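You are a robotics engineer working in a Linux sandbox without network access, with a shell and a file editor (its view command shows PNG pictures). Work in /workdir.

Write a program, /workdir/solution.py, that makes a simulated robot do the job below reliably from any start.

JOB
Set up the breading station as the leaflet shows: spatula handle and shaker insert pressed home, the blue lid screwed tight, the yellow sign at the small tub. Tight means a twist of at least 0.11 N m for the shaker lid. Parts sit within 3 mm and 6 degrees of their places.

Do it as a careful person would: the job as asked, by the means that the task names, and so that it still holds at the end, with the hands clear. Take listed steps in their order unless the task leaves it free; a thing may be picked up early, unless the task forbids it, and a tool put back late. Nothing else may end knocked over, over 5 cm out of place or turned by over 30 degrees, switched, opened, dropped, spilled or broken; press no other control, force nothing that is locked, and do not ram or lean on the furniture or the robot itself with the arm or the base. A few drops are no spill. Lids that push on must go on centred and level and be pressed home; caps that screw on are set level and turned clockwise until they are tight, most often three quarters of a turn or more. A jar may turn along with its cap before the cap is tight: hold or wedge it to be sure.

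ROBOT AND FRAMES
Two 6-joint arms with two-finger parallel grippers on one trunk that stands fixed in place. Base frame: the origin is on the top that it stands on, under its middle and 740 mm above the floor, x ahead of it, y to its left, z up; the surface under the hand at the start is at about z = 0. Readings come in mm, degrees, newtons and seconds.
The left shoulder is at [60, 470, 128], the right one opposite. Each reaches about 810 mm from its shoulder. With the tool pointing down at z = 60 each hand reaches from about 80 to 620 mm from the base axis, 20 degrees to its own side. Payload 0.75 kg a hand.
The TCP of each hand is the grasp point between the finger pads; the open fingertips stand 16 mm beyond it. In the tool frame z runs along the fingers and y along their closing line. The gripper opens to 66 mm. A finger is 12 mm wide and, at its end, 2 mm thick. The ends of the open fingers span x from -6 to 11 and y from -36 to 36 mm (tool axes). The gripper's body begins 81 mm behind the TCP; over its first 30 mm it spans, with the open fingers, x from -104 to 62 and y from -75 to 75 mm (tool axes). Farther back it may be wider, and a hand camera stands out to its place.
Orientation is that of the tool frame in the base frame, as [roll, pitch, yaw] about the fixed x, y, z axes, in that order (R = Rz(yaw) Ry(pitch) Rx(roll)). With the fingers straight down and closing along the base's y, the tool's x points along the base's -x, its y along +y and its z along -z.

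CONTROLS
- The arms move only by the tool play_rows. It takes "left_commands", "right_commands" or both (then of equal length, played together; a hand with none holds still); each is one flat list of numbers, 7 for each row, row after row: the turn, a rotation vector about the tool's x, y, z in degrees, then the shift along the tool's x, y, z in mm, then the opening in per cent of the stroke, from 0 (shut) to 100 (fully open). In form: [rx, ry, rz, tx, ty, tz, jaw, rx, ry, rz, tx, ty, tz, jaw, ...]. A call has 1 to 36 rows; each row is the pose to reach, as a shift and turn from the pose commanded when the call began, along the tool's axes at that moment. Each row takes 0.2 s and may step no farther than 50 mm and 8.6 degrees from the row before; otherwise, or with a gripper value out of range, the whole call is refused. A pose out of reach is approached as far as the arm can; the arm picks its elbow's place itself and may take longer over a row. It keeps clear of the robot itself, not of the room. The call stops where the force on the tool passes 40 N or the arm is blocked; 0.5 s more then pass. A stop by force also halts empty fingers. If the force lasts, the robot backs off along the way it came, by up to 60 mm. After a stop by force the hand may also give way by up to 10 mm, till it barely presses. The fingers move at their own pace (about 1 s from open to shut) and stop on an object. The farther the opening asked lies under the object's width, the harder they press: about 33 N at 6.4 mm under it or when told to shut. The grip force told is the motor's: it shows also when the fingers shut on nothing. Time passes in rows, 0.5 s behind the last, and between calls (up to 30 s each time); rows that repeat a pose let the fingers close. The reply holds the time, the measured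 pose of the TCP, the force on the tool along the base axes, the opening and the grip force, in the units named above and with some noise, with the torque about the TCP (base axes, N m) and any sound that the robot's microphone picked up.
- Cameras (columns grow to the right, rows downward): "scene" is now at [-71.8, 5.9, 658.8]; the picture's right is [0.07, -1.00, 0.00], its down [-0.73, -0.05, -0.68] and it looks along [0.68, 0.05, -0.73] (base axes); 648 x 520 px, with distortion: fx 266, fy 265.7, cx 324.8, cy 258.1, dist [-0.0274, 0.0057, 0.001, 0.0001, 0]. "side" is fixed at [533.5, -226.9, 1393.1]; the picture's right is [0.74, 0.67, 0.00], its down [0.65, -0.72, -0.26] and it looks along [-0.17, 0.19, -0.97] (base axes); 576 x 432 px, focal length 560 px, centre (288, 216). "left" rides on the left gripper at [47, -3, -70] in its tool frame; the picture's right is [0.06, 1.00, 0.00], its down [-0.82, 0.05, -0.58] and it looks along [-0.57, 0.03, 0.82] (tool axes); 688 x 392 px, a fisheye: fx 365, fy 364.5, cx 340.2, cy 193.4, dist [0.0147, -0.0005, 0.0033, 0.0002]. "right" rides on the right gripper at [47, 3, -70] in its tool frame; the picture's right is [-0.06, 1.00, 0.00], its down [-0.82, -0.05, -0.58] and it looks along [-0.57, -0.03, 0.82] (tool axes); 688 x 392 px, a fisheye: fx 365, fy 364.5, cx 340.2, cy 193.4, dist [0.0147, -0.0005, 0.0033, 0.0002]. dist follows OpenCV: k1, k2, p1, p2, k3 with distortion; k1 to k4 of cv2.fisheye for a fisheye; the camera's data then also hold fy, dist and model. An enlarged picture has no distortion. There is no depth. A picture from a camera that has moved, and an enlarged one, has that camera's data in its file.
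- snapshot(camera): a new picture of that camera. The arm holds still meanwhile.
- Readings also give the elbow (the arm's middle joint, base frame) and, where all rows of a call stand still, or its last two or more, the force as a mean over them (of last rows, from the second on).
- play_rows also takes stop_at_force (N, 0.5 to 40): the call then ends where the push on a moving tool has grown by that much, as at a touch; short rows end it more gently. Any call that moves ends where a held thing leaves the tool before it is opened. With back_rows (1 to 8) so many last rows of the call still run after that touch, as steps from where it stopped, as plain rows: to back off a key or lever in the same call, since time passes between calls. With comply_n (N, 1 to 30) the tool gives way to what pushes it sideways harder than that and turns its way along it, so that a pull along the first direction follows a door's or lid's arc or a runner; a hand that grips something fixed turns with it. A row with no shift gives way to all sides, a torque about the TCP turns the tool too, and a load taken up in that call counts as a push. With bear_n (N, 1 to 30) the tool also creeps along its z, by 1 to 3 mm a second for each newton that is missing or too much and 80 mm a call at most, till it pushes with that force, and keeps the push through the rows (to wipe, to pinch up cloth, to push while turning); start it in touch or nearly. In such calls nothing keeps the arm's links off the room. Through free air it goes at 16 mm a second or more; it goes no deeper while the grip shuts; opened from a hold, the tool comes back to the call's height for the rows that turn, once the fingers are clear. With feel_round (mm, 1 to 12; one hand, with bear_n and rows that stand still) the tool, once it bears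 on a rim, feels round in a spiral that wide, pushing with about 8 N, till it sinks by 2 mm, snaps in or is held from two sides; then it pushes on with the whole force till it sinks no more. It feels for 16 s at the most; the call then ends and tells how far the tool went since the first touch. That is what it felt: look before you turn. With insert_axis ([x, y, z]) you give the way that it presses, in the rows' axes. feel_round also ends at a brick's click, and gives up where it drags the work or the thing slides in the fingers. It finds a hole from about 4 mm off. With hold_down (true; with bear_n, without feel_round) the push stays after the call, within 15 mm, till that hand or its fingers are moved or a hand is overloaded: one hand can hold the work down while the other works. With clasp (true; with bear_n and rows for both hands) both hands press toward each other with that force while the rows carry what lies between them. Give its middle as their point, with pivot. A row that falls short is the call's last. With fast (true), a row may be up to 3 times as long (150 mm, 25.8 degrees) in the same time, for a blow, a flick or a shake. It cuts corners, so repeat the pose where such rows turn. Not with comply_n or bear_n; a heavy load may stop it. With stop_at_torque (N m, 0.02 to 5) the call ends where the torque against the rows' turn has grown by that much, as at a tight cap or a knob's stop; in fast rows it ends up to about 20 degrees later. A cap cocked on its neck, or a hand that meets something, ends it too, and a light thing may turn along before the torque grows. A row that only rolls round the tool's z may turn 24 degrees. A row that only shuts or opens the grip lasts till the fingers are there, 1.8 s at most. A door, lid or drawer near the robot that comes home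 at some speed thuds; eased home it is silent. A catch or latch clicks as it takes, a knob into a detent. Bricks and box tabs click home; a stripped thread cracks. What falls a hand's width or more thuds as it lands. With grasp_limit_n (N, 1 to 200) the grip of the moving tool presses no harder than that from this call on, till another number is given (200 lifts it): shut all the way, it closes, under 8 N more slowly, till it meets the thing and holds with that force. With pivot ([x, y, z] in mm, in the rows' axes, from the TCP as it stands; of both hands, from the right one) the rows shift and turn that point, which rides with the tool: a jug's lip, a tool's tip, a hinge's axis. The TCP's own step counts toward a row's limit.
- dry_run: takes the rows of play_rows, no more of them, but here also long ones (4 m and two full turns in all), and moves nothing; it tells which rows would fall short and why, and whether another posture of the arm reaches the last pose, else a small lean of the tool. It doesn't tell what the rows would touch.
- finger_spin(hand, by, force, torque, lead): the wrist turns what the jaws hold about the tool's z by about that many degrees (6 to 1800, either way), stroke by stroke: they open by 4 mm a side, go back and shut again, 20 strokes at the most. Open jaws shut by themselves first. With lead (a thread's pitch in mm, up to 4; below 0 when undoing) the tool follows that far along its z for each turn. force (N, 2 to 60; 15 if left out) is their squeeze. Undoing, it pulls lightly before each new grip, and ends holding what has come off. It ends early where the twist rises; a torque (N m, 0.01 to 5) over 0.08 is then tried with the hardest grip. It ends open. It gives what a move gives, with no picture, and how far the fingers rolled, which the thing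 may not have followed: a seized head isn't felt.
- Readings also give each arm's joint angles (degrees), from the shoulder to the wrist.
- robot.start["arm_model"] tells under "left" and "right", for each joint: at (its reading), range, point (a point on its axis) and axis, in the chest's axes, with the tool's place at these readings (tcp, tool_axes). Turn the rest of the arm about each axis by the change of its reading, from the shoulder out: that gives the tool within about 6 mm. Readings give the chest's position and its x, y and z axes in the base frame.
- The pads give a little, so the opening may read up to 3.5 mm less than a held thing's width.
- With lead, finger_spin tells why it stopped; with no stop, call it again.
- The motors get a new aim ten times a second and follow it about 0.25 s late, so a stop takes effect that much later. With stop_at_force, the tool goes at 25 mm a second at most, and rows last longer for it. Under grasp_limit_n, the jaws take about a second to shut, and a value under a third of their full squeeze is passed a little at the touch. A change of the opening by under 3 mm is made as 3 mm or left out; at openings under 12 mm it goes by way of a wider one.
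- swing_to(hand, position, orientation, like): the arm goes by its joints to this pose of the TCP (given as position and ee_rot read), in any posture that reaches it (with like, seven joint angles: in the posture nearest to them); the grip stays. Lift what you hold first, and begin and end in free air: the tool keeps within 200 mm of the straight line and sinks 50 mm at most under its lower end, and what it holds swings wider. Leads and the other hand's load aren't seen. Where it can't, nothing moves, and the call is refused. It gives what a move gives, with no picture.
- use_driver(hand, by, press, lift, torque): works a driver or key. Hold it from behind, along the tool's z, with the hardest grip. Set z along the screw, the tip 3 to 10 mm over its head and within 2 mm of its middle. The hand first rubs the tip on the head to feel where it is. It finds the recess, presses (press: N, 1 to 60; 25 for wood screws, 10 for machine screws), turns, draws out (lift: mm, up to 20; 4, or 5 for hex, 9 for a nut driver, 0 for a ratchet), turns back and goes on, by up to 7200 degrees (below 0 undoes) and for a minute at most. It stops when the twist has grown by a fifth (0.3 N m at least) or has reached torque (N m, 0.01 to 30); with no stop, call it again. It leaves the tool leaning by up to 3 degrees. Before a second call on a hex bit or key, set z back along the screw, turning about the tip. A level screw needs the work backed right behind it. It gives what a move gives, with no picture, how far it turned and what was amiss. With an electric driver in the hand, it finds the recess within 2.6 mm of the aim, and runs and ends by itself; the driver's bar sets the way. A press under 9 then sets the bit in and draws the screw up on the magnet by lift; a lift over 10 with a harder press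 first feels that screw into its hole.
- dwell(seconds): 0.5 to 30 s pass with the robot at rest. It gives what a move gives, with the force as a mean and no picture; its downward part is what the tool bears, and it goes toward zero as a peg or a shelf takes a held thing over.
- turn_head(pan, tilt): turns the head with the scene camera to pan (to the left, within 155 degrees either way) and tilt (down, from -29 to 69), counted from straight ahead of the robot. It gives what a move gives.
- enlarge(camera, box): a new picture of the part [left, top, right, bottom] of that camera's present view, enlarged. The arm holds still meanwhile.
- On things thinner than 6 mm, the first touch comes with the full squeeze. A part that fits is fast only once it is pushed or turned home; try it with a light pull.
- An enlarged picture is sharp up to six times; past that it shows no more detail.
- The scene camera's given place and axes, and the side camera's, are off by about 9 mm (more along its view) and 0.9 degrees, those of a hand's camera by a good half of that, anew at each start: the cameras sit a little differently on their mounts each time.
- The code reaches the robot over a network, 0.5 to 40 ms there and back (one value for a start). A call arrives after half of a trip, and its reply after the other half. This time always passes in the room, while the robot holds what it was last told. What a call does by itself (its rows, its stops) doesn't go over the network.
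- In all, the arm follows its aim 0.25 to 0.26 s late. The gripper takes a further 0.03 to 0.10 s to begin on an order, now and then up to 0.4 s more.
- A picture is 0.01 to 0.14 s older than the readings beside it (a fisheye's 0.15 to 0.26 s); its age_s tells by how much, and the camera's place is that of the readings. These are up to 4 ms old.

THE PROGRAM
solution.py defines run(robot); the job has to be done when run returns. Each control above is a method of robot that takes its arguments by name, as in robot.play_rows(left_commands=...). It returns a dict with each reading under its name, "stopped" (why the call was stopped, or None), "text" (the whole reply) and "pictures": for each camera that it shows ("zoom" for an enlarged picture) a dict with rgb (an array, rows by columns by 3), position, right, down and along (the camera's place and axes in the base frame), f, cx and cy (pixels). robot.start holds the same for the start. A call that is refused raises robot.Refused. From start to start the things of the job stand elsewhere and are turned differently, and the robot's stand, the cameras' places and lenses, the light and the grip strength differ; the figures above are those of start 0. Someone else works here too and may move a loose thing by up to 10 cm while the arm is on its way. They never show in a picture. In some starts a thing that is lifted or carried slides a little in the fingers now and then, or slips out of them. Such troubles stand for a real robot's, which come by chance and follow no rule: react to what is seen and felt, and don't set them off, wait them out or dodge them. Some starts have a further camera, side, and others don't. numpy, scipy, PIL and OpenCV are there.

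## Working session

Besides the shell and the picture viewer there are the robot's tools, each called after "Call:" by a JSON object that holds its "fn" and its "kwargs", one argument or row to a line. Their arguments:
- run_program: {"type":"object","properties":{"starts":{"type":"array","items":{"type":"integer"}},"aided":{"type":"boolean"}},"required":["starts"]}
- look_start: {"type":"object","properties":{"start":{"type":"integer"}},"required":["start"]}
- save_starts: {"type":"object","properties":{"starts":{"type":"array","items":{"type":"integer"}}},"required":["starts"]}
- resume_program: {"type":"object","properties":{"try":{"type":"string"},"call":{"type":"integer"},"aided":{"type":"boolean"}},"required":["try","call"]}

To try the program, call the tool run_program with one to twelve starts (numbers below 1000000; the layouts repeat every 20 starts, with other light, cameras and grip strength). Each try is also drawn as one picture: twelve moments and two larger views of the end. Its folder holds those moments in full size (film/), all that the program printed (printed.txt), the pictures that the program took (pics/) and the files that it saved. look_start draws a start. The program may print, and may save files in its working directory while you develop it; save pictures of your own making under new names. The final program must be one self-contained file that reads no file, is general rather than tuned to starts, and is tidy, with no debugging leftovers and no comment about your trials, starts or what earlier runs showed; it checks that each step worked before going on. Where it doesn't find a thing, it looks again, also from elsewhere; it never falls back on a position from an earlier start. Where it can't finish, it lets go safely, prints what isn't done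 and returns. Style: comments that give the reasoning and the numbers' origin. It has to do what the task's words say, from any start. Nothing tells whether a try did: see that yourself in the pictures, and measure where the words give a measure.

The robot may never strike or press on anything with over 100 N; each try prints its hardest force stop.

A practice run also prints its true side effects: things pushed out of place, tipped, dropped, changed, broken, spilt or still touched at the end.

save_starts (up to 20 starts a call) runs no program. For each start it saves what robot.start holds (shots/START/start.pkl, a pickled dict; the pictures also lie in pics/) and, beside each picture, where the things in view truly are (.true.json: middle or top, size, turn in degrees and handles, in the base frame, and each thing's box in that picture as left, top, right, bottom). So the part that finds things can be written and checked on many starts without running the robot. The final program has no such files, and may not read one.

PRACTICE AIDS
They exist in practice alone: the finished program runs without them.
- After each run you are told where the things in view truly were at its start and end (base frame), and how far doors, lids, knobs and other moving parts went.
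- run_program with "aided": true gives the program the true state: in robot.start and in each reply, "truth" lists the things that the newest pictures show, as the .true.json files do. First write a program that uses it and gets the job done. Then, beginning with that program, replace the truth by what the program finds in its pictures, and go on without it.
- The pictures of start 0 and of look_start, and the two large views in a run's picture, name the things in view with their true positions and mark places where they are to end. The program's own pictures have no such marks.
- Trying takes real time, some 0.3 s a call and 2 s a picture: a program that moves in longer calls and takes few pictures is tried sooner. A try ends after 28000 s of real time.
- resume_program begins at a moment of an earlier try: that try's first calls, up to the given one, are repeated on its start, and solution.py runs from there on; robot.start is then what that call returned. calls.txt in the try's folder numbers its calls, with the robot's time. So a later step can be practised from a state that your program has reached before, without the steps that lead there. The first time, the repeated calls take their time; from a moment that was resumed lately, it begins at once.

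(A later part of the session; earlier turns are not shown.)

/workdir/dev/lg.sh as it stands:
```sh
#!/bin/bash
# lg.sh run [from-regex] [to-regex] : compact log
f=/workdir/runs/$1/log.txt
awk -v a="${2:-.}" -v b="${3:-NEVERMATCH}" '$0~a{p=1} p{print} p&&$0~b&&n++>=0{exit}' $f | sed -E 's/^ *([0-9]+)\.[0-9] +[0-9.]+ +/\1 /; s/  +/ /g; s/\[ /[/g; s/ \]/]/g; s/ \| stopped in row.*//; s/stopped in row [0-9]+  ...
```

```bash
cd /workdir && W=170 dev/lg.sh 019_start1003 "before insert" "FIND large" | grep -v "lag\|#" | tail -42; W=170 dev/lg.sh 019_start53 "plan shaker" "gripped" | grep -v "lag\|#" | head -42
```

```text
290 STATE insert vs left sd [1.51 1.65 1.37 1.41 0.44 2.33]; truth-est [68.4 -65.4 0.6] yaw 0 tilt 0/0 age 0
290 picture 85 scene f 1875
290 insert: q 0.03 n 184 sur 0 step [2.6 1. 0.] [-0. -0. -0.1]
290 left: q 0.90 n 19 sur 0 step [-0. -0.2 0.2] [-0.1 0. 0.1]
290 picture 86 left f 365
290 insert: q 0.08 n 239 sur 6 step [-19.9 1.2 0.3] [-0. 0. -0.]
290 utensil tray: q 0.98 n 138 sur 0 step [0.2 -0.7 -0.3] [-0. -0. 0.1]
290 lid: not in view
290 STATE insert vs left sd [7.06 8.16 4.26 4.29 0.54 7.28]; truth-est [68.4 -65.4 0.6] yaw -0 tilt 0/0 age 0
290 TROUBLE the insert is not where it was
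290 === CHECKPOINT trouble insert 0 call 210
290 picture 87 scene f 946
290 utensil tray: q 0.79 n 260 sur 0 step [0.2 -0.5 0.3] [-0. -0.1 0.1]
290 tracked utensil tray [0.2 -0.5 0.1]
290 sifter: q 0.84 n 240 sur 0 step [-0.2 0.5 0.] [0. 0. -0.]
290 lid: q 0.91 n 116 sur 0 step [-0.1 0.4 -0.] [0. -0. -0.2]
290 insert: not in view
290 picture 88 scene f 1032
290 tub tray: q 0.87 n 64 sur 2 step [-0.3 -9.7 0.4] [-0.2 -0.1 -1.5]
290 tracked tub tray [-0.3 -9.5 -1.5]
290 large tub: q 0.47 n 217 sur 20 step [-0.4 8.2 0.1] [-0. 0. 2.1]
290 small tub: not in view
290 yellow sign: not in view
290 orange sign: not in view
290 FIND insert
290 route left via 1 margin 15; ends 15 40
302 picture 89 scene f 1129
302 board: q 0.84 n 260 sur 0 step [0. -0.1 -0.] [-0. 0. 0.]
302 tracked board [0. -0.1 0.]
302 picture 90 scene f 946
302 utensil tray: q 0.81 n 260 sur 1 step [-0.4 0.6 1.1] [-0.2 0. -0.1]
302 tracked utensil tray [-0.4 0.6 -0.1]
302 picture 91 scene f 1019
302 tub tray: q 0.70 n 260 sur 2 step [0.5 9.9 0.2] [-0. 0. 1.4]
302 tracked tub tray [0.5 9.7 1.4]
302 picture 92 scene f 1873
302 insert: q 0.12 n 260 sur 10 step [-24.2 -12.9 -0.] [0. -0.1 0.7]
302 picture 93 scene f 880
302 seek insert [258. -235. 4.] 0 0.77 -> 0.77
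302 insert: q 0.78 n 132 sur 0 step [-0.3 0.2 0.7] [-0.6 -0.7 -0.]
302 enter insert [258. -234.6 4.] -81.0
302 FIND large tub
193 plan shaker: 50 picks 34 places, direct 0.2
193 route left via 0 margin 15; ends 40 40
204 route right via 1 margin 15; ends 30 8
208 picture 62 scene f 1620
208 shaker: q 0.08 n 260 sur 1 step [-0.5 -1. 0.] [0. -0. -0.2]
208 right: q 0.53 n 159 sur 4 step [0.1 0.8 0.1] [-0.3 0.1 0.8]
208 picture 63 right f 365
208 shaker: q 0.14 n 260 sur 2 step [-1.1 1.6 0.9] [-0. -0. 0.1]
208 utensil tray: not in view
208 sifter: q 0.65 n 260 sur 4 step [-0.4 1.6 0.8] [0.1 -0.1 0.4]
208 STATE shaker vs right sd [1.47 1.6 0.92 0.89 0.35 1.47]; truth-est [-21.7 -51.7 0.3] yaw 0 tilt 0/1 age 0
208 picture 64 scene f 1621
208 shaker: q 0.18 n 260 sur 9 step [-5.7 24.2 -0.] [-0. 0. 0.6]
208 right: q 0.53 n 159 sur 5 step [-0. 0.4 -0.2] [-0.3 0.1 0.9]
208 picture 65 right f 365
208 shaker: q 0.22 n 260 sur 6 step [19.6 -2.8 0.1] [-0. 0.1 -1.6]
208 utensil tray: not in view
208 sifter: q 0.63 n 260 sur 1 step [0.1 0.5 0.] [-0. -0. 0.1]
208 STATE shaker vs right sd [7.09 8.16 4.08 4.08 0.47 7.1]; truth-est [-21.6 -52.7 0.2] yaw 0 tilt 0/1 age 0
208 TROUBLE the shaker is not where it was
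208 === CHECKPOINT trouble shaker 0 call 156
208 picture 66 scene f 952
208 utensil tray: q 0.83 n 260 sur 3 step [1.4 -3.7 -1.3] [0.4 -0.2 0.1]
208 tracked utensil tray [1.3 -3.6 0.1]
208 sifter: q 0.86 n 260 sur 3 step [-1.1 3. -0.] [-0. 0. -0.3]
208 shaker: q 0.22 n 260 sur 10 step [-6. 26. -0.] [-0. 0. 0.3]
208 lid: q 0.92 n 114 sur 2 step [-0.7 1.9 -0.1] [-0. -0. -0.3]
208 insert: q 0.73 n 145 sur 0 step [-0.2 0.7 -0.] [-0. -0. 0.2]
208 picture 67 scene f 1022
208 tub tray: q 0.81 n 260 sur 1 step [-0. -0.2 1.] [0.2 0.2 0.]
208 tracked tub tray [0. -0.2 0.]
208 large tub: q 0.71 n 260 sur 0 step [-0. 0.1 0.1] [-0. 0. -0.]
208 small tub: q 0.71 n 260 sur 0 step [-0.1 0.1 0.] [-0. -0. 0.]
208 yellow sign: q 0.90 n 74 sur 0 step [-0.1 0.1 -0.] [-0. 0.1 -0.1]
208 orange sign: q 0.85 n 71 sur 0 step [0. 0. -0.] [-0.1 0.1 0.1]
208 FIND shaker
208 route right via 0 margin 15; ends 8 40
220 picture 68 scene f 1150
220 board: q 0.82 n 260 sur 0 step [0. 0. -0.] [-0. 0. -0.]
220 tracked board [0. 0. -0.]
220 picture 69 scene f 952
220 utensil tray: q 0.75 n 260 sur 0 step [-0.4 0.3 0.2] [-0. 0. 0.]
```

```bash
cd /workdir && W=200 dev/lg.sh 019_start209 "gripped shaker" "no hand" | cut -c1-200 | grep -v "not in view" | head -70;  grep -E "slid \[" runs/019_start209/log.txt | sed -E 's/STATE (.*) vs .*slid/\1/; s/  +/ /g; s/; truth.*//' | awk '{printf "%s | ", $0}'
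```

```text
256 gripped shaker: 49.1
257 #172 r 2 F[-0.2, 0.1, -7.5] T[0.09, -0.07, 0.0] w49.1 
257 lag [1.8 -0.3 0.1 -0.2 -0.1 -0.3]
257 lifted shaker, short by -0.1
257 route right via 0 margin 15; ends 20 22
260 #173 r 10 F[0.1, -0.3, -1.0] T[0.09, -0.07, -0.05] w0.0 : the held thing left the tool stopped in row 7 (right hand): the held thing left the tool; the commanded pose is now the measured one
260 TROUBLE the shaker slipped out of the fingers
260 === CHECKPOINT trouble shaker 0 call 173
261 picture 67 scene f 1000
261 utensil tray: q 0.86 n 260 sur 0 step [0.1 -0.5 -0.2] [0.1 -0.1 0.1]
261 tracked utensil tray [0.1 -0.5 0.1]
261 sifter: q 0.91 n 260 sur 0 step [0.1 0.1 -0.] [0. 0. -0.1]
261 lid: q 0.94 n 121 sur 0 step [-0.2 0.4 -0.1] [0. 0. -0.1]
261 insert: q 0.82 n 150 sur 0 step [-0.1 0.2 0.] [-0. -0. -0.1]
261 picture 68 scene f 1020
261 tub tray: q 0.81 n 260 sur 0 step [0.2 0.1 0.] [0. 0.1 -0.]
261 tracked tub tray [0.2 0.1 -0.]
261 large tub: q 0.79 n 260 sur 0 step [-0.2 -0.1 0.] [-0. 0. 0.]
261 small tub: q 0.74 n 260 sur 0 step [-0.1 -0.1 0.] [-0. -0. -0.]
261 yellow sign: q 0.95 n 71 sur 1 step [-0.1 0.1 0.] [-0. 0. -1.1]
261 orange sign: q 0.89 n 70 sur 0 step [0.2 -0.1 -0.] [-0. 0.2 0.2]
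261 FIND shaker
261 route right via 3 margin 8; ends 8 40
281 #177 r 22 F[4.2, -3.6, 5.1] T[-0.01, -0.13, 0.07] w66.0 
281 lag [-3. -1.1 -0.6 0.1 0.1 0.2]
282 #178 r 2 F[2.9, -2.7, 5.2] T[0.1, -0.01, 0.12] w66.0 
282 lag [0.2 1.5 1.6 0. -0.1 -0.4]
283 picture 69 scene f 1171
283 board: q 0.83 n 260 sur 0 step [0. -0.1 -0.] [-0. 0. -0.]
283 tracked board [0. -0.1 -0.]
283 picture 70 scene f 1000
283 utensil tray: q 0.85 n 260 sur 0 step [-0.2 -0.1 0.1] [0. -0. 0.]
283 tracked utensil tray [-0.2 -0.1 0.]
283 picture 71 scene f 1021
283 tub tray: q 0.82 n 260 sur 0 step [0.2 0.1 0.] [-0. 0.2 0.]
283 tracked tub tray [0.2 0.1 0.]
283 picture 72 scene f 1530
283 shaker: q 0.24 n 260 sur 3 step [2.1 -0.2 0.4] [-1. 1.6 -3.6]
283 picture 73 scene f 1158
283 seek shaker [401. -203. 37.] -168 0.60 -> 0.48
283 seek shaker [388. -139. 37.] 12 0.56 -> 0.39
283 seek shaker [397. -145. 25.] 12 0.56 -> 0.41
283 seek shaker [392. -203. 37.] -176 0.54 -> 0.30
283 seek shaker [383. -117. 37.] 12 0.54 -> 0.33
283 seek shaker [401. -223. 37.] -172 0.54 -> 0.33
283 route right via 0 margin 15; ends 40 40
291 #185 r 20 F[-11.2, -3.5, -7.0] T[0.08, -0.08, -0.03] w66.0 
291 lag [2.9 2.4 -2.6 -0.1 -0.1 0.3]
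293 #186 r 8 F[-10.6, -9.0, -7.3] T[0.03, 0.12, -0.1] w66.0 
293 lag [-4.5 -0.3 -0.6 0.3 0.3 -0.1]
294 picture 74 right f 365
294 seek shaker [391. -267. 29.] 98 0.70 -> 0.54
294 seek shaker [468. -325. 29.] -175 0.68 -> 0.64
294 seek shaker [455. -247. 29.] 11 0.67 -> 0.62
294 seek shaker [473. -258. 29.] -87 0.67 -> 0.50
294 seek shaker [455. -239. 29.] 5 0.66 -> 0.65
294 seek shaker [468. -317. 29.] -169 0.65 -> 0.69
294 shaker: q 0.73 n 153 sur 0 step [0.4 -0.8 -5.] [-0.4 0.1 0.2]
294 enter shaker [467.8 -320.5 28.3] 99.2
294 picture 75 scene f 1171
294 board: q 0.82 n 260 sur 0 step [-0. -0. -0.] [-0. 0. -0.]
294 tracked board [0. -0. -0.]
294 plan shaker: 20 picks 33 places, direct inf
294 plan shaker: handover inf after 0
294 TROUBLE no hand can bring the shaker to its place
 99.0 29.2 spatula head [ 1.3 -0.7 4.5 0.4 -1.6 -0.5] |  112.0 30.7 spatula head [ 1. -0.5 4.9 0.3 -1.6 -0.5] |  118.6 32.3 spatula head [ 1.2 -0.3 5. 0.1 -1.6 -0.4] |  194.9 43.6 spatula handle [-0.1 -0.6 1. -0.1 0.1 0.3] |  205.9 45.1 spatula handle [-1.9 -0.7 2.1 0. 0.4 0.3] |  215.2 46.7 spatula handle [-1.8 -0.5 1.9 -0.1 0.4 0.3] |  372.5 95.1 small tub [-0.6 1. 1.7 -1.1 0.3 -0.8] |  378.6 95.7 small tub [-0.8 0.9 1.6 -0.9 0.1 -0.8] |  572.9 147.1 large tub [ 1.8 6.5 -6.8 -9.4 1. -1.4] | 
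```

View /workdir/runs/019_start209/film.png

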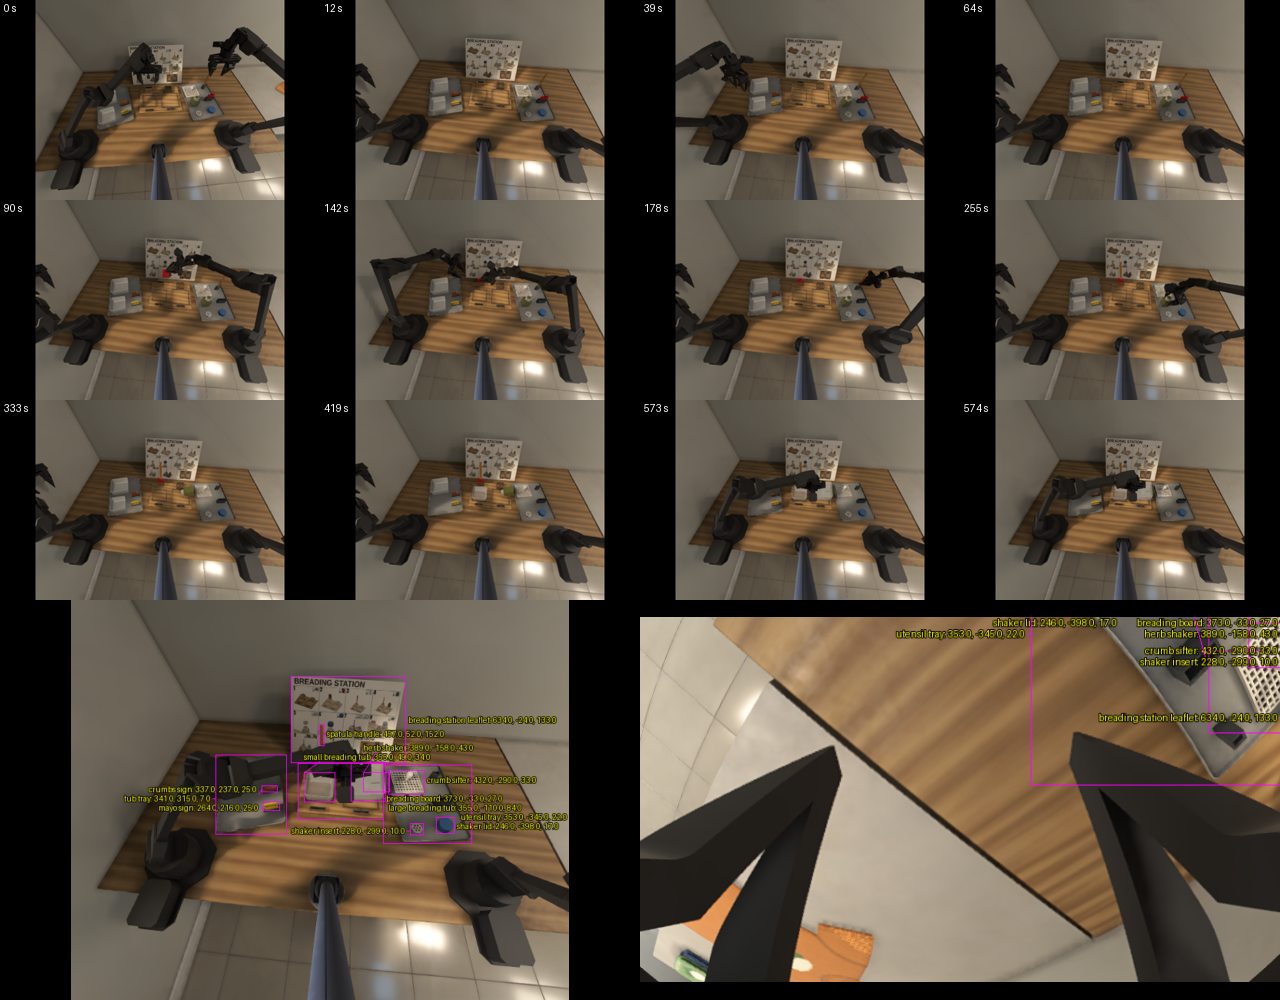

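```bash
cd /workdir && ls && wc -l src/*
```

```text
dev
exp
m0.png
m1.png
m2.png
m3.png
m4.png
pics
runs
shots
solution.py
src
start0
   147 src/a_geom.py
   111 src/b_shapes.py
   163 src/c_models.py
   297 src/d_vision.py
   122 src/e_belief.py
   182 src/f_arm.py
   232 src/g_sight.py
   289 src/h_plan.py
   203 src/i_scout.py
   396 src/j_job.py
  2142 total
```

```bash
cd /workdir && cat src/a_geom.py src/b_shapes.py src/c_models.py
```

```text
import copy
import functools
import itertools

import cv2
import numpy as np
from scipy.spatial.transform import Rotation

X, Y, Z = np.eye(3)


# ---------------------------------------------------------------------------------------------
# Poses are 4 x 4 matrices in mm; angles are in degrees.
# ---------------------------------------------------------------------------------------------

def unit(v):
    v = np.asarray(v, float)
    return v / np.maximum(np.linalg.norm(v, axis=-1, keepdims=True), 1e-12)


def turn(vector):
    """Rotation matrix of a rotation vector in degrees."""
    return cv2.Rodrigues(np.radians(np.asarray(vector, float)))[0]


def turn_of(matrix):
    return Rotation.from_matrix(matrix[:3, :3]).as_rotvec(degrees=True)


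def pose(position=(0, 0, 0), rotation=(0, 0, 0)):
    out = np.eye(4)
    rotation = np.asarray(rotation, float)
    out[:3, :3] = rotation if rotation.ndim == 2 else turn(rotation)
    out[:3, 3] = position
    return out


def flat_pose(x, y, z, yaw):
    return pose((x, y, z), Z * yaw)


def inverse(frame):
    return pose(-frame[:3, :3].T @ frame[:3, 3], frame[:3, :3].T)


def apply(frame, points):
    return np.asarray(points, float) @ frame[:3, :3].T + frame[:3, 3]


def shifted(frame, shift):
    return pose(frame[:3, 3] + shift, frame[:3, :3])


def yaw_of(frame):
    return np.degrees(np.arctan2(frame[1, 0], frame[0, 0]))


def tilt_of(frame):
    return np.degrees(np.arccos(np.clip(frame[2, 2], -1, 1)))


def wrap(angle, period=360.0):
    return (np.asarray(angle) + period / 2) % period - period / 2


def difference(a, b):
    """Shift and turn (base axes) that take pose a to pose b."""
    return np.r_[b[:3, 3] - a[:3, 3], turn_of(b[:3, :3] @ a[:3, :3].T)]


def moved(frame, step):
    """The pose shifted by step[:3] and turned about its own origin by step[3:] (base axes)."""
    return pose(frame[:3, 3] + step[:3], turn(step[3:]) @ frame[:3, :3])


def between(a, b, share):
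    return moved(a, difference(a, b) * share)


def carried(arm):
    """How a small shift and turn of a frame shows at a point that lies arm away from its origin."""
    out = np.eye(6)
    out[:3, 3:] = -np.radians(np.cross(np.eye(3), arm))
    return out


def in_axes(frame):
    """Takes a shift and turn from a frame's own axes to those that the frame is given in."""
    return np.kron(np.eye(2), frame[:3, :3])


def tool_down(position, yaw=0.0, lean=0.0):
    """Fingers down, the camera side facing away from the heading yaw; lean tips the fingers toward it."""
    return pose(position, turn(Z * yaw) @ turn(Y * (180.0 - lean)))


class Kinematics:
    """One arm as six joints: heading, shoulder, elbow, forearm roll, wrist pitch, wrist roll."""

    def __init__(self, model, chest):
        real = [0, 1, 3, 4, 5, 6]  # the third entry of the readings is a placeholder
        points = np.array(model["point"], float)
        self.sign = np.where([1, 0, 0, 1, 0, 1], np.sign(model["axis"][0][2]), 1.0)
        self.limits = np.sort(np.array(model["range"], float)[real] * self.sign[:, None], axis=1)
        self.shoulder = points[1] + chest
        upper = points[3] - points[1]
        self.upper = np.linalg.norm(upper)
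        self.crook = np.degrees(np.arccos(upper[2] / self.upper))
        heading = turn(Z * model["at"][0] * self.sign[0]) @ X
        self.crook = np.copysign(self.crook, upper @ heading) - model["at"][1]
        self.fore = np.linalg.norm(points[5] - points[3])
        self.hand = np.linalg.norm(np.array(model["tcp"]) - points[5])

    def chain(self, q):
        """Tool pose, and a point on each joint's axis with that axis."""
        heading = turn(Z * q[0])
        elbow = self.shoulder + heading @ turn(Y * (q[1] + self.crook)) @ Z * self.upper
        fore = heading @ turn(Y * (q[1] + q[2] - 90))
        wrist = elbow + fore[:, 0] * self.fore
        rolled = fore @ turn(X * q[3])
        hand = rolled @ turn(Y * q[4]) @ turn(X * q[5])
        tool = pose(wrist + hand[:, 0] * self.hand, np.c_[-hand[:, 2], hand[:, 1], hand[:, 0]])
        points = np.array([self.shoulder, self.shoulder, elbow, wrist, wrist, wrist])
        axes = np.array([Z, heading[:, 1], heading[:, 1], fore[:, 0], rolled[:, 1], hand[:, 0]])
        return tool, points, axes

    def tool(self, q):
        return self.chain(q)[0]

    def jacobian(self, q):
        """Tool shift (mm) and turn (degrees) for one degree of each joint."""
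        tool, points, axes = self.chain(q)
        return np.r_[np.radians(np.cross(axes, tool[:3, 3] - points)).T, axes.T]

    def joints(self, tool):
        """Joint angles with the elbow up and the wrist bent forward; beyond its length the arm is straight."""
        wrist = tool[:3, 3] - tool[:3, 2] * self.hand - self.shoulder
        span = np.clip(np.linalg.norm(wrist), 50, self.upper + self.fore - 0.01)
        at_shoulder = np.arccos((self.upper ** 2 + span ** 2 - self.fore ** 2) / (2 * self.upper * span))
        at_elbow = np.arccos((self.upper ** 2 + self.fore ** 2 - span ** 2) / (2 * self.upper * self.fore))
        q0 = np.degrees(np.arctan2(wrist[1], wrist[0]))
        q1 = np.degrees(np.arccos(unit(wrist)[2]) - at_shoulder) - self.crook
        q2 = 180 - np.degrees(at_elbow) + self.crook
        m = (turn(Z * q0) @ turn(Y * (q1 + q2 - 90))).T @ np.c_[tool[:3, 2], tool[:3, 1], -tool[:3, 0]]
        wrist_angles = [np.arctan2(m[1, 0], -m[2, 0]), np.arccos(np.clip(m[0, 0], -1, 1)),
                        np.arctan2(m[0, 1], m[0, 2])]
        return np.r_[q0, q1, q2, np.degrees(wrist_angles)]


# ---------------------------------------------------------------------------------------------
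# Shapes: faces (to tell what hides what) and edges (to lay over the pictures).
# ---------------------------------------------------------------------------------------------

def rect(width, depth, z, x=0.0, y=0.0, corner=0.0):
    """A level rectangle's outline, counter-clockwise; corner rounds it."""
    signs = np.array([[1, 1], [-1, 1], [-1, -1], [1, -1]])
    arcs = np.radians(np.arange(4)[:, None] * 90 + (np.linspace(0, 90, 5) if corner else np.zeros(1)))
    flat = signs[:, None] * [width / 2 - corner, depth / 2 - corner] + corner * np.stack([np.cos(arcs), np.sin(arcs)], -1)
    flat = flat.reshape(-1, 2) + [x, y]
    return np.c_[flat, np.full(len(flat), z)]


def circle(radius, z, x=0.0, y=0.0, sides=40):
    angle = np.arange(sides) * 2 * np.pi / sides
    return np.c_[x + radius * np.cos(angle), y + radius * np.sin(angle), np.full(sides, z)]


class Shape:
    """Skins stretched over outlines. Each edge knows its two faces' normals and two weights: how far
    to trust it as an outline against what lies behind, and as a crease between two faces in view."""

    def __init__(self, milky=False):
        self.milky = milky  # its own far edges show through it, but those of other things do not
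        self.faces = np.zeros((0, 4, 3))
        self.edges = np.zeros((0, 2, 3))
        self.normals = np.zeros((0, 2, 3))
        self.trust = np.zeros((0, 2))

    def skin(self, rings, trust=None, sides=None, solid=True):
        """rings run up the outside, over the top and down the inside; trust has a pair for each ring,
        sides one for each band between two rings."""
        rings = np.array(rings, float)
        count = rings.shape[1]
        trust = [(0, 0)] * len(rings) if trust is None else trust
        sides = [(0, 0)] * (len(rings) - 1) if sides is None else sides
        ahead = np.roll(rings, -1, axis=1)
        quads = np.stack([rings[:-1], ahead[:-1], ahead[1:], rings[1:]], axis=2)
        normal = unit(np.cross(quads[:, :, 2] - quads[:, :, 0], quads[:, :, 3] - quads[:, :, 1]))
        capped = np.concatenate([np.tile(-Z, (1, count, 1)), normal, np.tile(Z, (1, count, 1))])
        for k, pair in enumerate(trust):
            self.lines(rings[k], ahead[k], capped[k], capped[k + 1], pair)
        for k, pair in enumerate(sides):
            self.lines(rings[k], rings[k + 1], np.roll(normal[k], 1, axis=0), normal[k], pair)
        if solid:
            caps = [np.stack([np.tile(r.mean(0), (count // 2, 1)), r[::2], r[1::2], np.roll(r, -2, axis=0)[::2]], 1)
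                    for r in (rings[0][::-1], rings[-1])]
            self.faces = np.concatenate([self.faces, quads.reshape(-1, 4, 3)] + caps)
        return self

    def lines(self, starts, ends, first, second, pair):
        if max(pair) > 0:
            self.edges = np.concatenate([self.edges, np.stack([starts, ends], 1)])
            both = np.stack([np.broadcast_to(n, np.shape(starts)) for n in (first, second)], 1)
            self.normals = np.concatenate([self.normals, both])
            self.trust = np.concatenate([self.trust, np.tile(pair, (len(starts), 1))])
        return self

    def mark(self, ring, pair):
        """An outline that is seen on a level face."""
        return self.lines(ring, np.roll(ring, -1, axis=0), Z, Z, pair)


SHARP, FAINT, OUTLINE, UNSEEN = (1.0, 1.0), (1.0, 0.4), (1.0, 0.0), (0.0, 0.0)


# Blocks stand for things and arms where only their bulk matters: eight corners, two outlines of four.

SIDES = np.array([[0, 3, 2, 1], [4, 5, 6, 7], [0, 1, 5, 4], [1, 2, 6, 5], [2, 3, 7, 6], [3, 0, 4, 7]])


def block(width, depth, bottom, top, x=0.0, y=0.0):
    return np.r_[rect(width, depth, bottom, x, y), rect(width, depth, top, x, y)]


def beam(start, end, side, width, height):
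    along = unit(end - start)
    frame = pose(start, np.c_[side, np.cross(along, side), along])
    return apply(frame, block(width, height, 0, np.linalg.norm(end - start)))


def walls(lower, upper, thickness):
    """Four blocks along the sides of a box that is open at the top."""
    out = []
    for k in range(4):
        ends = [k, (k + 1) % 4]
        inward = thickness * np.cross(Z, unit(lower[ends[1]] - lower[k]))
        out.append(np.concatenate([np.r_[ring[ends], ring[ends[::-1]] + inward] for ring in (lower, upper)]))
    return out


def faces_of(blocks):
    return np.asarray(blocks)[:, SIDES].reshape(-1, 4, 3)


def least_gap(first, second, enough=40.0):
    """The least distance between two sets of blocks, by separating axes; below 0 they overlap."""
    apart = np.maximum(first.min(1)[:, None] - second.max(1), second.min(1) - first.max(1)[:, None]).max(2)
    near = np.nonzero(apart < enough)
    if not len(near[0]):
        return enough
    pairs = np.stack([first[near[0]], second[near[1]]])
    faces = pairs[:, :, SIDES]
    normals = np.cross(faces[..., 2, :] - faces[..., 0, :], faces[..., 3, :] - faces[..., 1, :])
    edges = pairs[:, :, [1, 3, 4]] - pairs[:, :, :1]
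    crossed = np.cross(edges[0][:, :, None], edges[1][:, None]).reshape(-1, 9, 3) + 1e-9
    spans = unit(np.concatenate([normals[0], normals[1], crossed], axis=1)) @ pairs.transpose(0, 1, 3, 2)
    low, high = spans.min(3), spans.max(3)
    return min(enough, np.maximum(np.maximum(low[0] - high[1], low[1] - high[0]).max(1), apart[near]).min())


# ---------------------------------------------------------------------------------------------
# The things of the job. All sizes were measured from close-up pictures of them. Each thing's origin
# is the middle of its foot, and its x runs along its longer side.
# ---------------------------------------------------------------------------------------------

BOARD_TOP, TRAY_FLOOR = 12.0, 4.0
# Middle (x, y), outer size, top and wall of each holder on the board and each stand on the trays.
HOLDERS = {
    "spatula head": (-85.2, 84.0, 58.0, 20.9, 54.0, 4.5),
    "shaker": (74.3, 83.8, 59.9, 59.9, 35.6, 4.5),
    "small tub": (-82.1, -18.3, 107.2, 107.2, 19.3, 4.4),
    "large tub": (74.3, -18.4, 132.2, 132.2, 19.3, 4.4),
    "yellow sign": (-82.1, -101.7, 58.8, 13.6, 23.8, 3.9),
    "orange sign": (74.2, -101.7, 58.8, 13.6, 23.8, 3.9),
}
STANDS = {
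    "utensil tray": [(62.1, -21.2, 58.1, 19.0, 40.0, 4.0), (70.3, 100.0, 24.0, 16.0, 43.5, 4.0)],
    "tub tray": [(75.0, -100.2, 60.2, 14.6, 14.0, 4.0), (75.0, -20.0, 60.2, 14.6, 14.0, 4.0)],
}


class Thing:
    """period is the turn about z after which it looks the same, 0 for a round thing."""

    def __init__(self, shape, blocks, period):
        self.shape, self.blocks, self.period = shape, np.array(blocks), period
        corners = self.blocks.reshape(-1, 3)
        self.low, self.high = corners.min(0), corners.max(0)
        self.middle = (self.low + self.high) / 2
        self.corners = block(*(self.high - self.low)[:2], self.low[2], self.high[2], *self.middle[:2])


def add_holder(shape, holder, foot, wall_trust, top_trust, throat_trust):
    x, y, width, depth, top, wall = holder
    chamfer = 2.2
    rings = [rect(width - 2 * inset, depth - 2 * inset, z, x, y)
             for inset, z in ((0, foot), (0, top), (wall - chamfer, top), (wall, top - chamfer), (wall, foot))]
    shape.skin(rings, [wall_trust, top_trust, (throat_trust[0], 0.2 * throat_trust[1]), throat_trust, UNSEEN],
               [wall_trust, UNSEEN, UNSEEN, UNSEEN])
    return walls(rings[0], rings[1], wall)


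def make_board():
    # The board and its holders' walls are wood on wood; only the grey rims stand out well.
    shape, blocks = Shape().skin([rect(310, 230, 0), rect(310, 230, BOARD_TOP)]), [block(310, 230, 0, BOARD_TOP)]
    for holder in HOLDERS.values():
        blocks += add_holder(shape, holder, BOARD_TOP, (0.15, 0), SHARP, SHARP)
    return Thing(shape, blocks, 360)


def make_tray(stands):
    rings = [rect(241 - inset, 331 - inset, z, corner=12) for inset, z in ((4, 8.7), (0, 12.7), (4, 14.7))]
    shape = Shape().skin(rings, [UNSEEN, (0.5, 0.5), UNSEEN], solid=False)
    blocks = [block(241, 331, 0, TRAY_FLOOR)] + walls(rect(241, 331, 0), rect(241, 331, 14), 6)
    for stand in stands:
        blocks += add_holder(shape, stand, TRAY_FLOOR, OUTLINE, FAINT, UNSEEN)
    return Thing(shape, blocks, 360)


def make_leaflet():
    # A sheet that leans back by 30 degrees on its stand.
    sheet = np.array([[[210, y + 3, z], [-210, y + 3, z], [-210, y, z], [210, y, z]] for y, z in ((-98, 1), (55, 265))], float)
    bulk = np.r_[rect(420, 193, 0), rect(420, 44, 265, y=75)]
    return Thing(Shape().skin(sheet, [OUTLINE, SHARP], [SHARP]), [bulk], 360)


def make_head():
    blade = [rect(39.6, 2.4, 0), rect(47.6, 5.9, 4.6), rect(47.6, 10.9, 18.5), rect(47.6, 10.9, 55)]
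    shape = Shape().skin(blade, [OUTLINE] * 3 + [UNSEEN], [OUTLINE, FAINT, FAINT])
    top = np.array([[23.8, 5.45], [7.45, 5.45], [7.45, 6.0]])  # it is a little thicker round the socket
    top = np.r_[top, top[::-1] * [-1, 1]]
    shape.skin([np.c_[np.r_[top, -top], np.full(12, z)] for z in (55, 75)], [UNSEEN, FAINT], [OUTLINE])
    return Thing(shape.mark(rect(14.9, 6.4, 75), SHARP), [block(47.6, 10.9, 0, 75)], 180)


def make_bar(width, depth, height):
    shape = Shape().skin([rect(width, depth, z, corner=0.8) for z in (0, height)], [OUTLINE, FAINT], [OUTLINE])
    return Thing(shape, [block(width, depth, 0, height)], 180)


def make_shaker():
    shape = Shape().skin([rect(side, side, z, corner=2) for side, z in ((49.5, 0), (49.5, 63), (40, 71.8))],
                         [OUTLINE] * 3, [OUTLINE] * 2)
    neck = [(19.7, 71.8), (19.7, 81.5), (18.6, 82.6), (16, 82.6), (16, 89.4), (14.9, 90.5), (12.9, 90.5)]
    shape.skin([circle(*ring) for ring in neck], [OUTLINE, (1, 0.3), (1, 0.3), (0.5, 0.2), (1, 0.3), (1, 0.3), SHARP],
               [OUTLINE, OUTLINE, UNSEEN, OUTLINE, OUTLINE, UNSEEN])
    return Thing(shape, [block(49.5, 49.5, 0, 68), block(34, 34, 68, 90.5)], 90)


def make_insert():
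    shape = Shape().skin([circle(19.5, 0), circle(19.5, 9.6), circle(18.7, 10.4)], [OUTLINE, (1, 0.2), (1, 0.5)], [OUTLINE, UNSEEN])
    return Thing(shape.mark(circle(2.7, 10.4, sides=12), SHARP), [block(36, 36, 0, 10.4)], 0)


def make_lid():
    shape = Shape().skin([circle(24.6, 0), circle(24.6, 24)], [OUTLINE, FAINT], [OUTLINE])
    return Thing(shape, [block(46, 46, 0, 24)], 0)


def make_sifter():
    shape = Shape().skin([rect(112.7, 112.7, 0), rect(112.7, 112.7, 8.6)], [(0.5, 0), SHARP], [OUTLINE])
    knob = [(5.1, 8.6), (5.1, 38.3), (7.9, 38.3), (11.2, 41.4), (11.2, 53.8), (7.9, 58)]
    shape.skin([circle(*ring, sides=24) for ring in knob], [UNSEEN] * 2 + [OUTLINE] * 4, [OUTLINE, UNSEEN] + [OUTLINE] * 3)
    return Thing(shape.mark(rect(104, 104, 8.6), (0.5, 0.5)), [block(112.7, 112.7, 0, 8.6), block(22, 22, 8.6, 58)], 90)


def make_tub(side, height):
    # The walls, 2.7 thick, draw in by 4.5 toward the foot.
    rings = [rect(side - 9, side - 9, 6, corner=12), rect(side, side, height, corner=12),
             rect(side - 5.4, side - 5.4, height, corner=9.3), rect(side - 24.7, side - 24.7, 2.5, corner=9.4)]
    shape = Shape(milky=True).skin(rings, [OUTLINE, FAINT, OUTLINE, (0.5, 0.5)], [OUTLINE, UNSEEN, UNSEEN])
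    foot = side - 10
    return Thing(shape, [block(foot, foot, 0, 2.5)] + walls(rect(foot, foot, 0), rect(side, side, height), 2.7), 90)


THINGS = {
    "board": make_board(), "leaflet": make_leaflet(), **{name: make_tray(stands) for name, stands in STANDS.items()},
    "spatula head": make_head(), "spatula handle": make_bar(14, 6, 170),
    "shaker": make_shaker(), "insert": make_insert(), "lid": make_lid(), "sifter": make_sifter(),
    "small tub": make_tub(105, 44), "large tub": make_tub(130, 50),
    "yellow sign": make_bar(50, 5, 42), "orange sign": make_bar(50, 5, 42),
}
# Their colours in the pictures, as red against green and yellow against blue (see Picture).
TINTS = {
    "utensil tray": (0.02, 0.08), "tub tray": (0.0, 0.05), "leaflet": (0.03, 0.1), "spatula head": (1.2, 0.6),
    "spatula handle": (0.37, 0.77), "shaker": (0.0, 0.39), "insert": (0.03, 0.1), "lid": (-0.4, -0.55),
    "sifter": (0.03, 0.1), "yellow sign": (0.15, 0.92), "orange sign": (0.52, 0.84),
}


# ---------------------------------------------------------------------------------------------
# The gripper, in the tool's axes.
# ---------------------------------------------------------------------------------------------

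STROKE, TIP = 66.0, 16.0
# Cross-sections of a finger as its camera shows them: z, least and most x, inner and outer face from the jaw's opening.
FINGER = [(-66, -23, 27, 2, 22), (-50, -21, 29, 2, 22), (-41, -19, 21, 1.7, 21), (-28, -15.1, 17.8, 3.1, 18.6), (TIP, -1.5, 8.9, -0.1, 0.3)]
# Rail, camera, motor bracket and wrist; together they fill the span that is given for the gripper's body.
BODY = np.array([block(60, 150, -115, -81), block(48, 56, -115, -58, x=48), block(104, 70, -140, -83, x=-52), block(80, 80, -235, -115)])


def finger_rings(opening, side):
    return [rect(high - low, outer - inner, z, (high + low) / 2, side * (opening + inner + outer) / 2)
            for z, low, high, inner, outer in FINGER]


@functools.lru_cache(maxsize=8)
def finger_shape(opening):
    shape = Shape()
    for side in (1, -1):
        shape.skin(finger_rings(opening, side), [UNSEEN] * 4 + [OUTLINE], [UNSEEN] * 3 + [OUTLINE])
    return shape


@functools.cache
def finger_blocks(opening):
    out = []
    for side in (1, -1):
        rings = finger_rings(opening, side)
        out += [np.r_[rings[3], rings[4]], np.r_[rings[1], rings[3]], np.r_[rings[1] - 31 * Z, rings[1]]]
    return np.array(out)
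```

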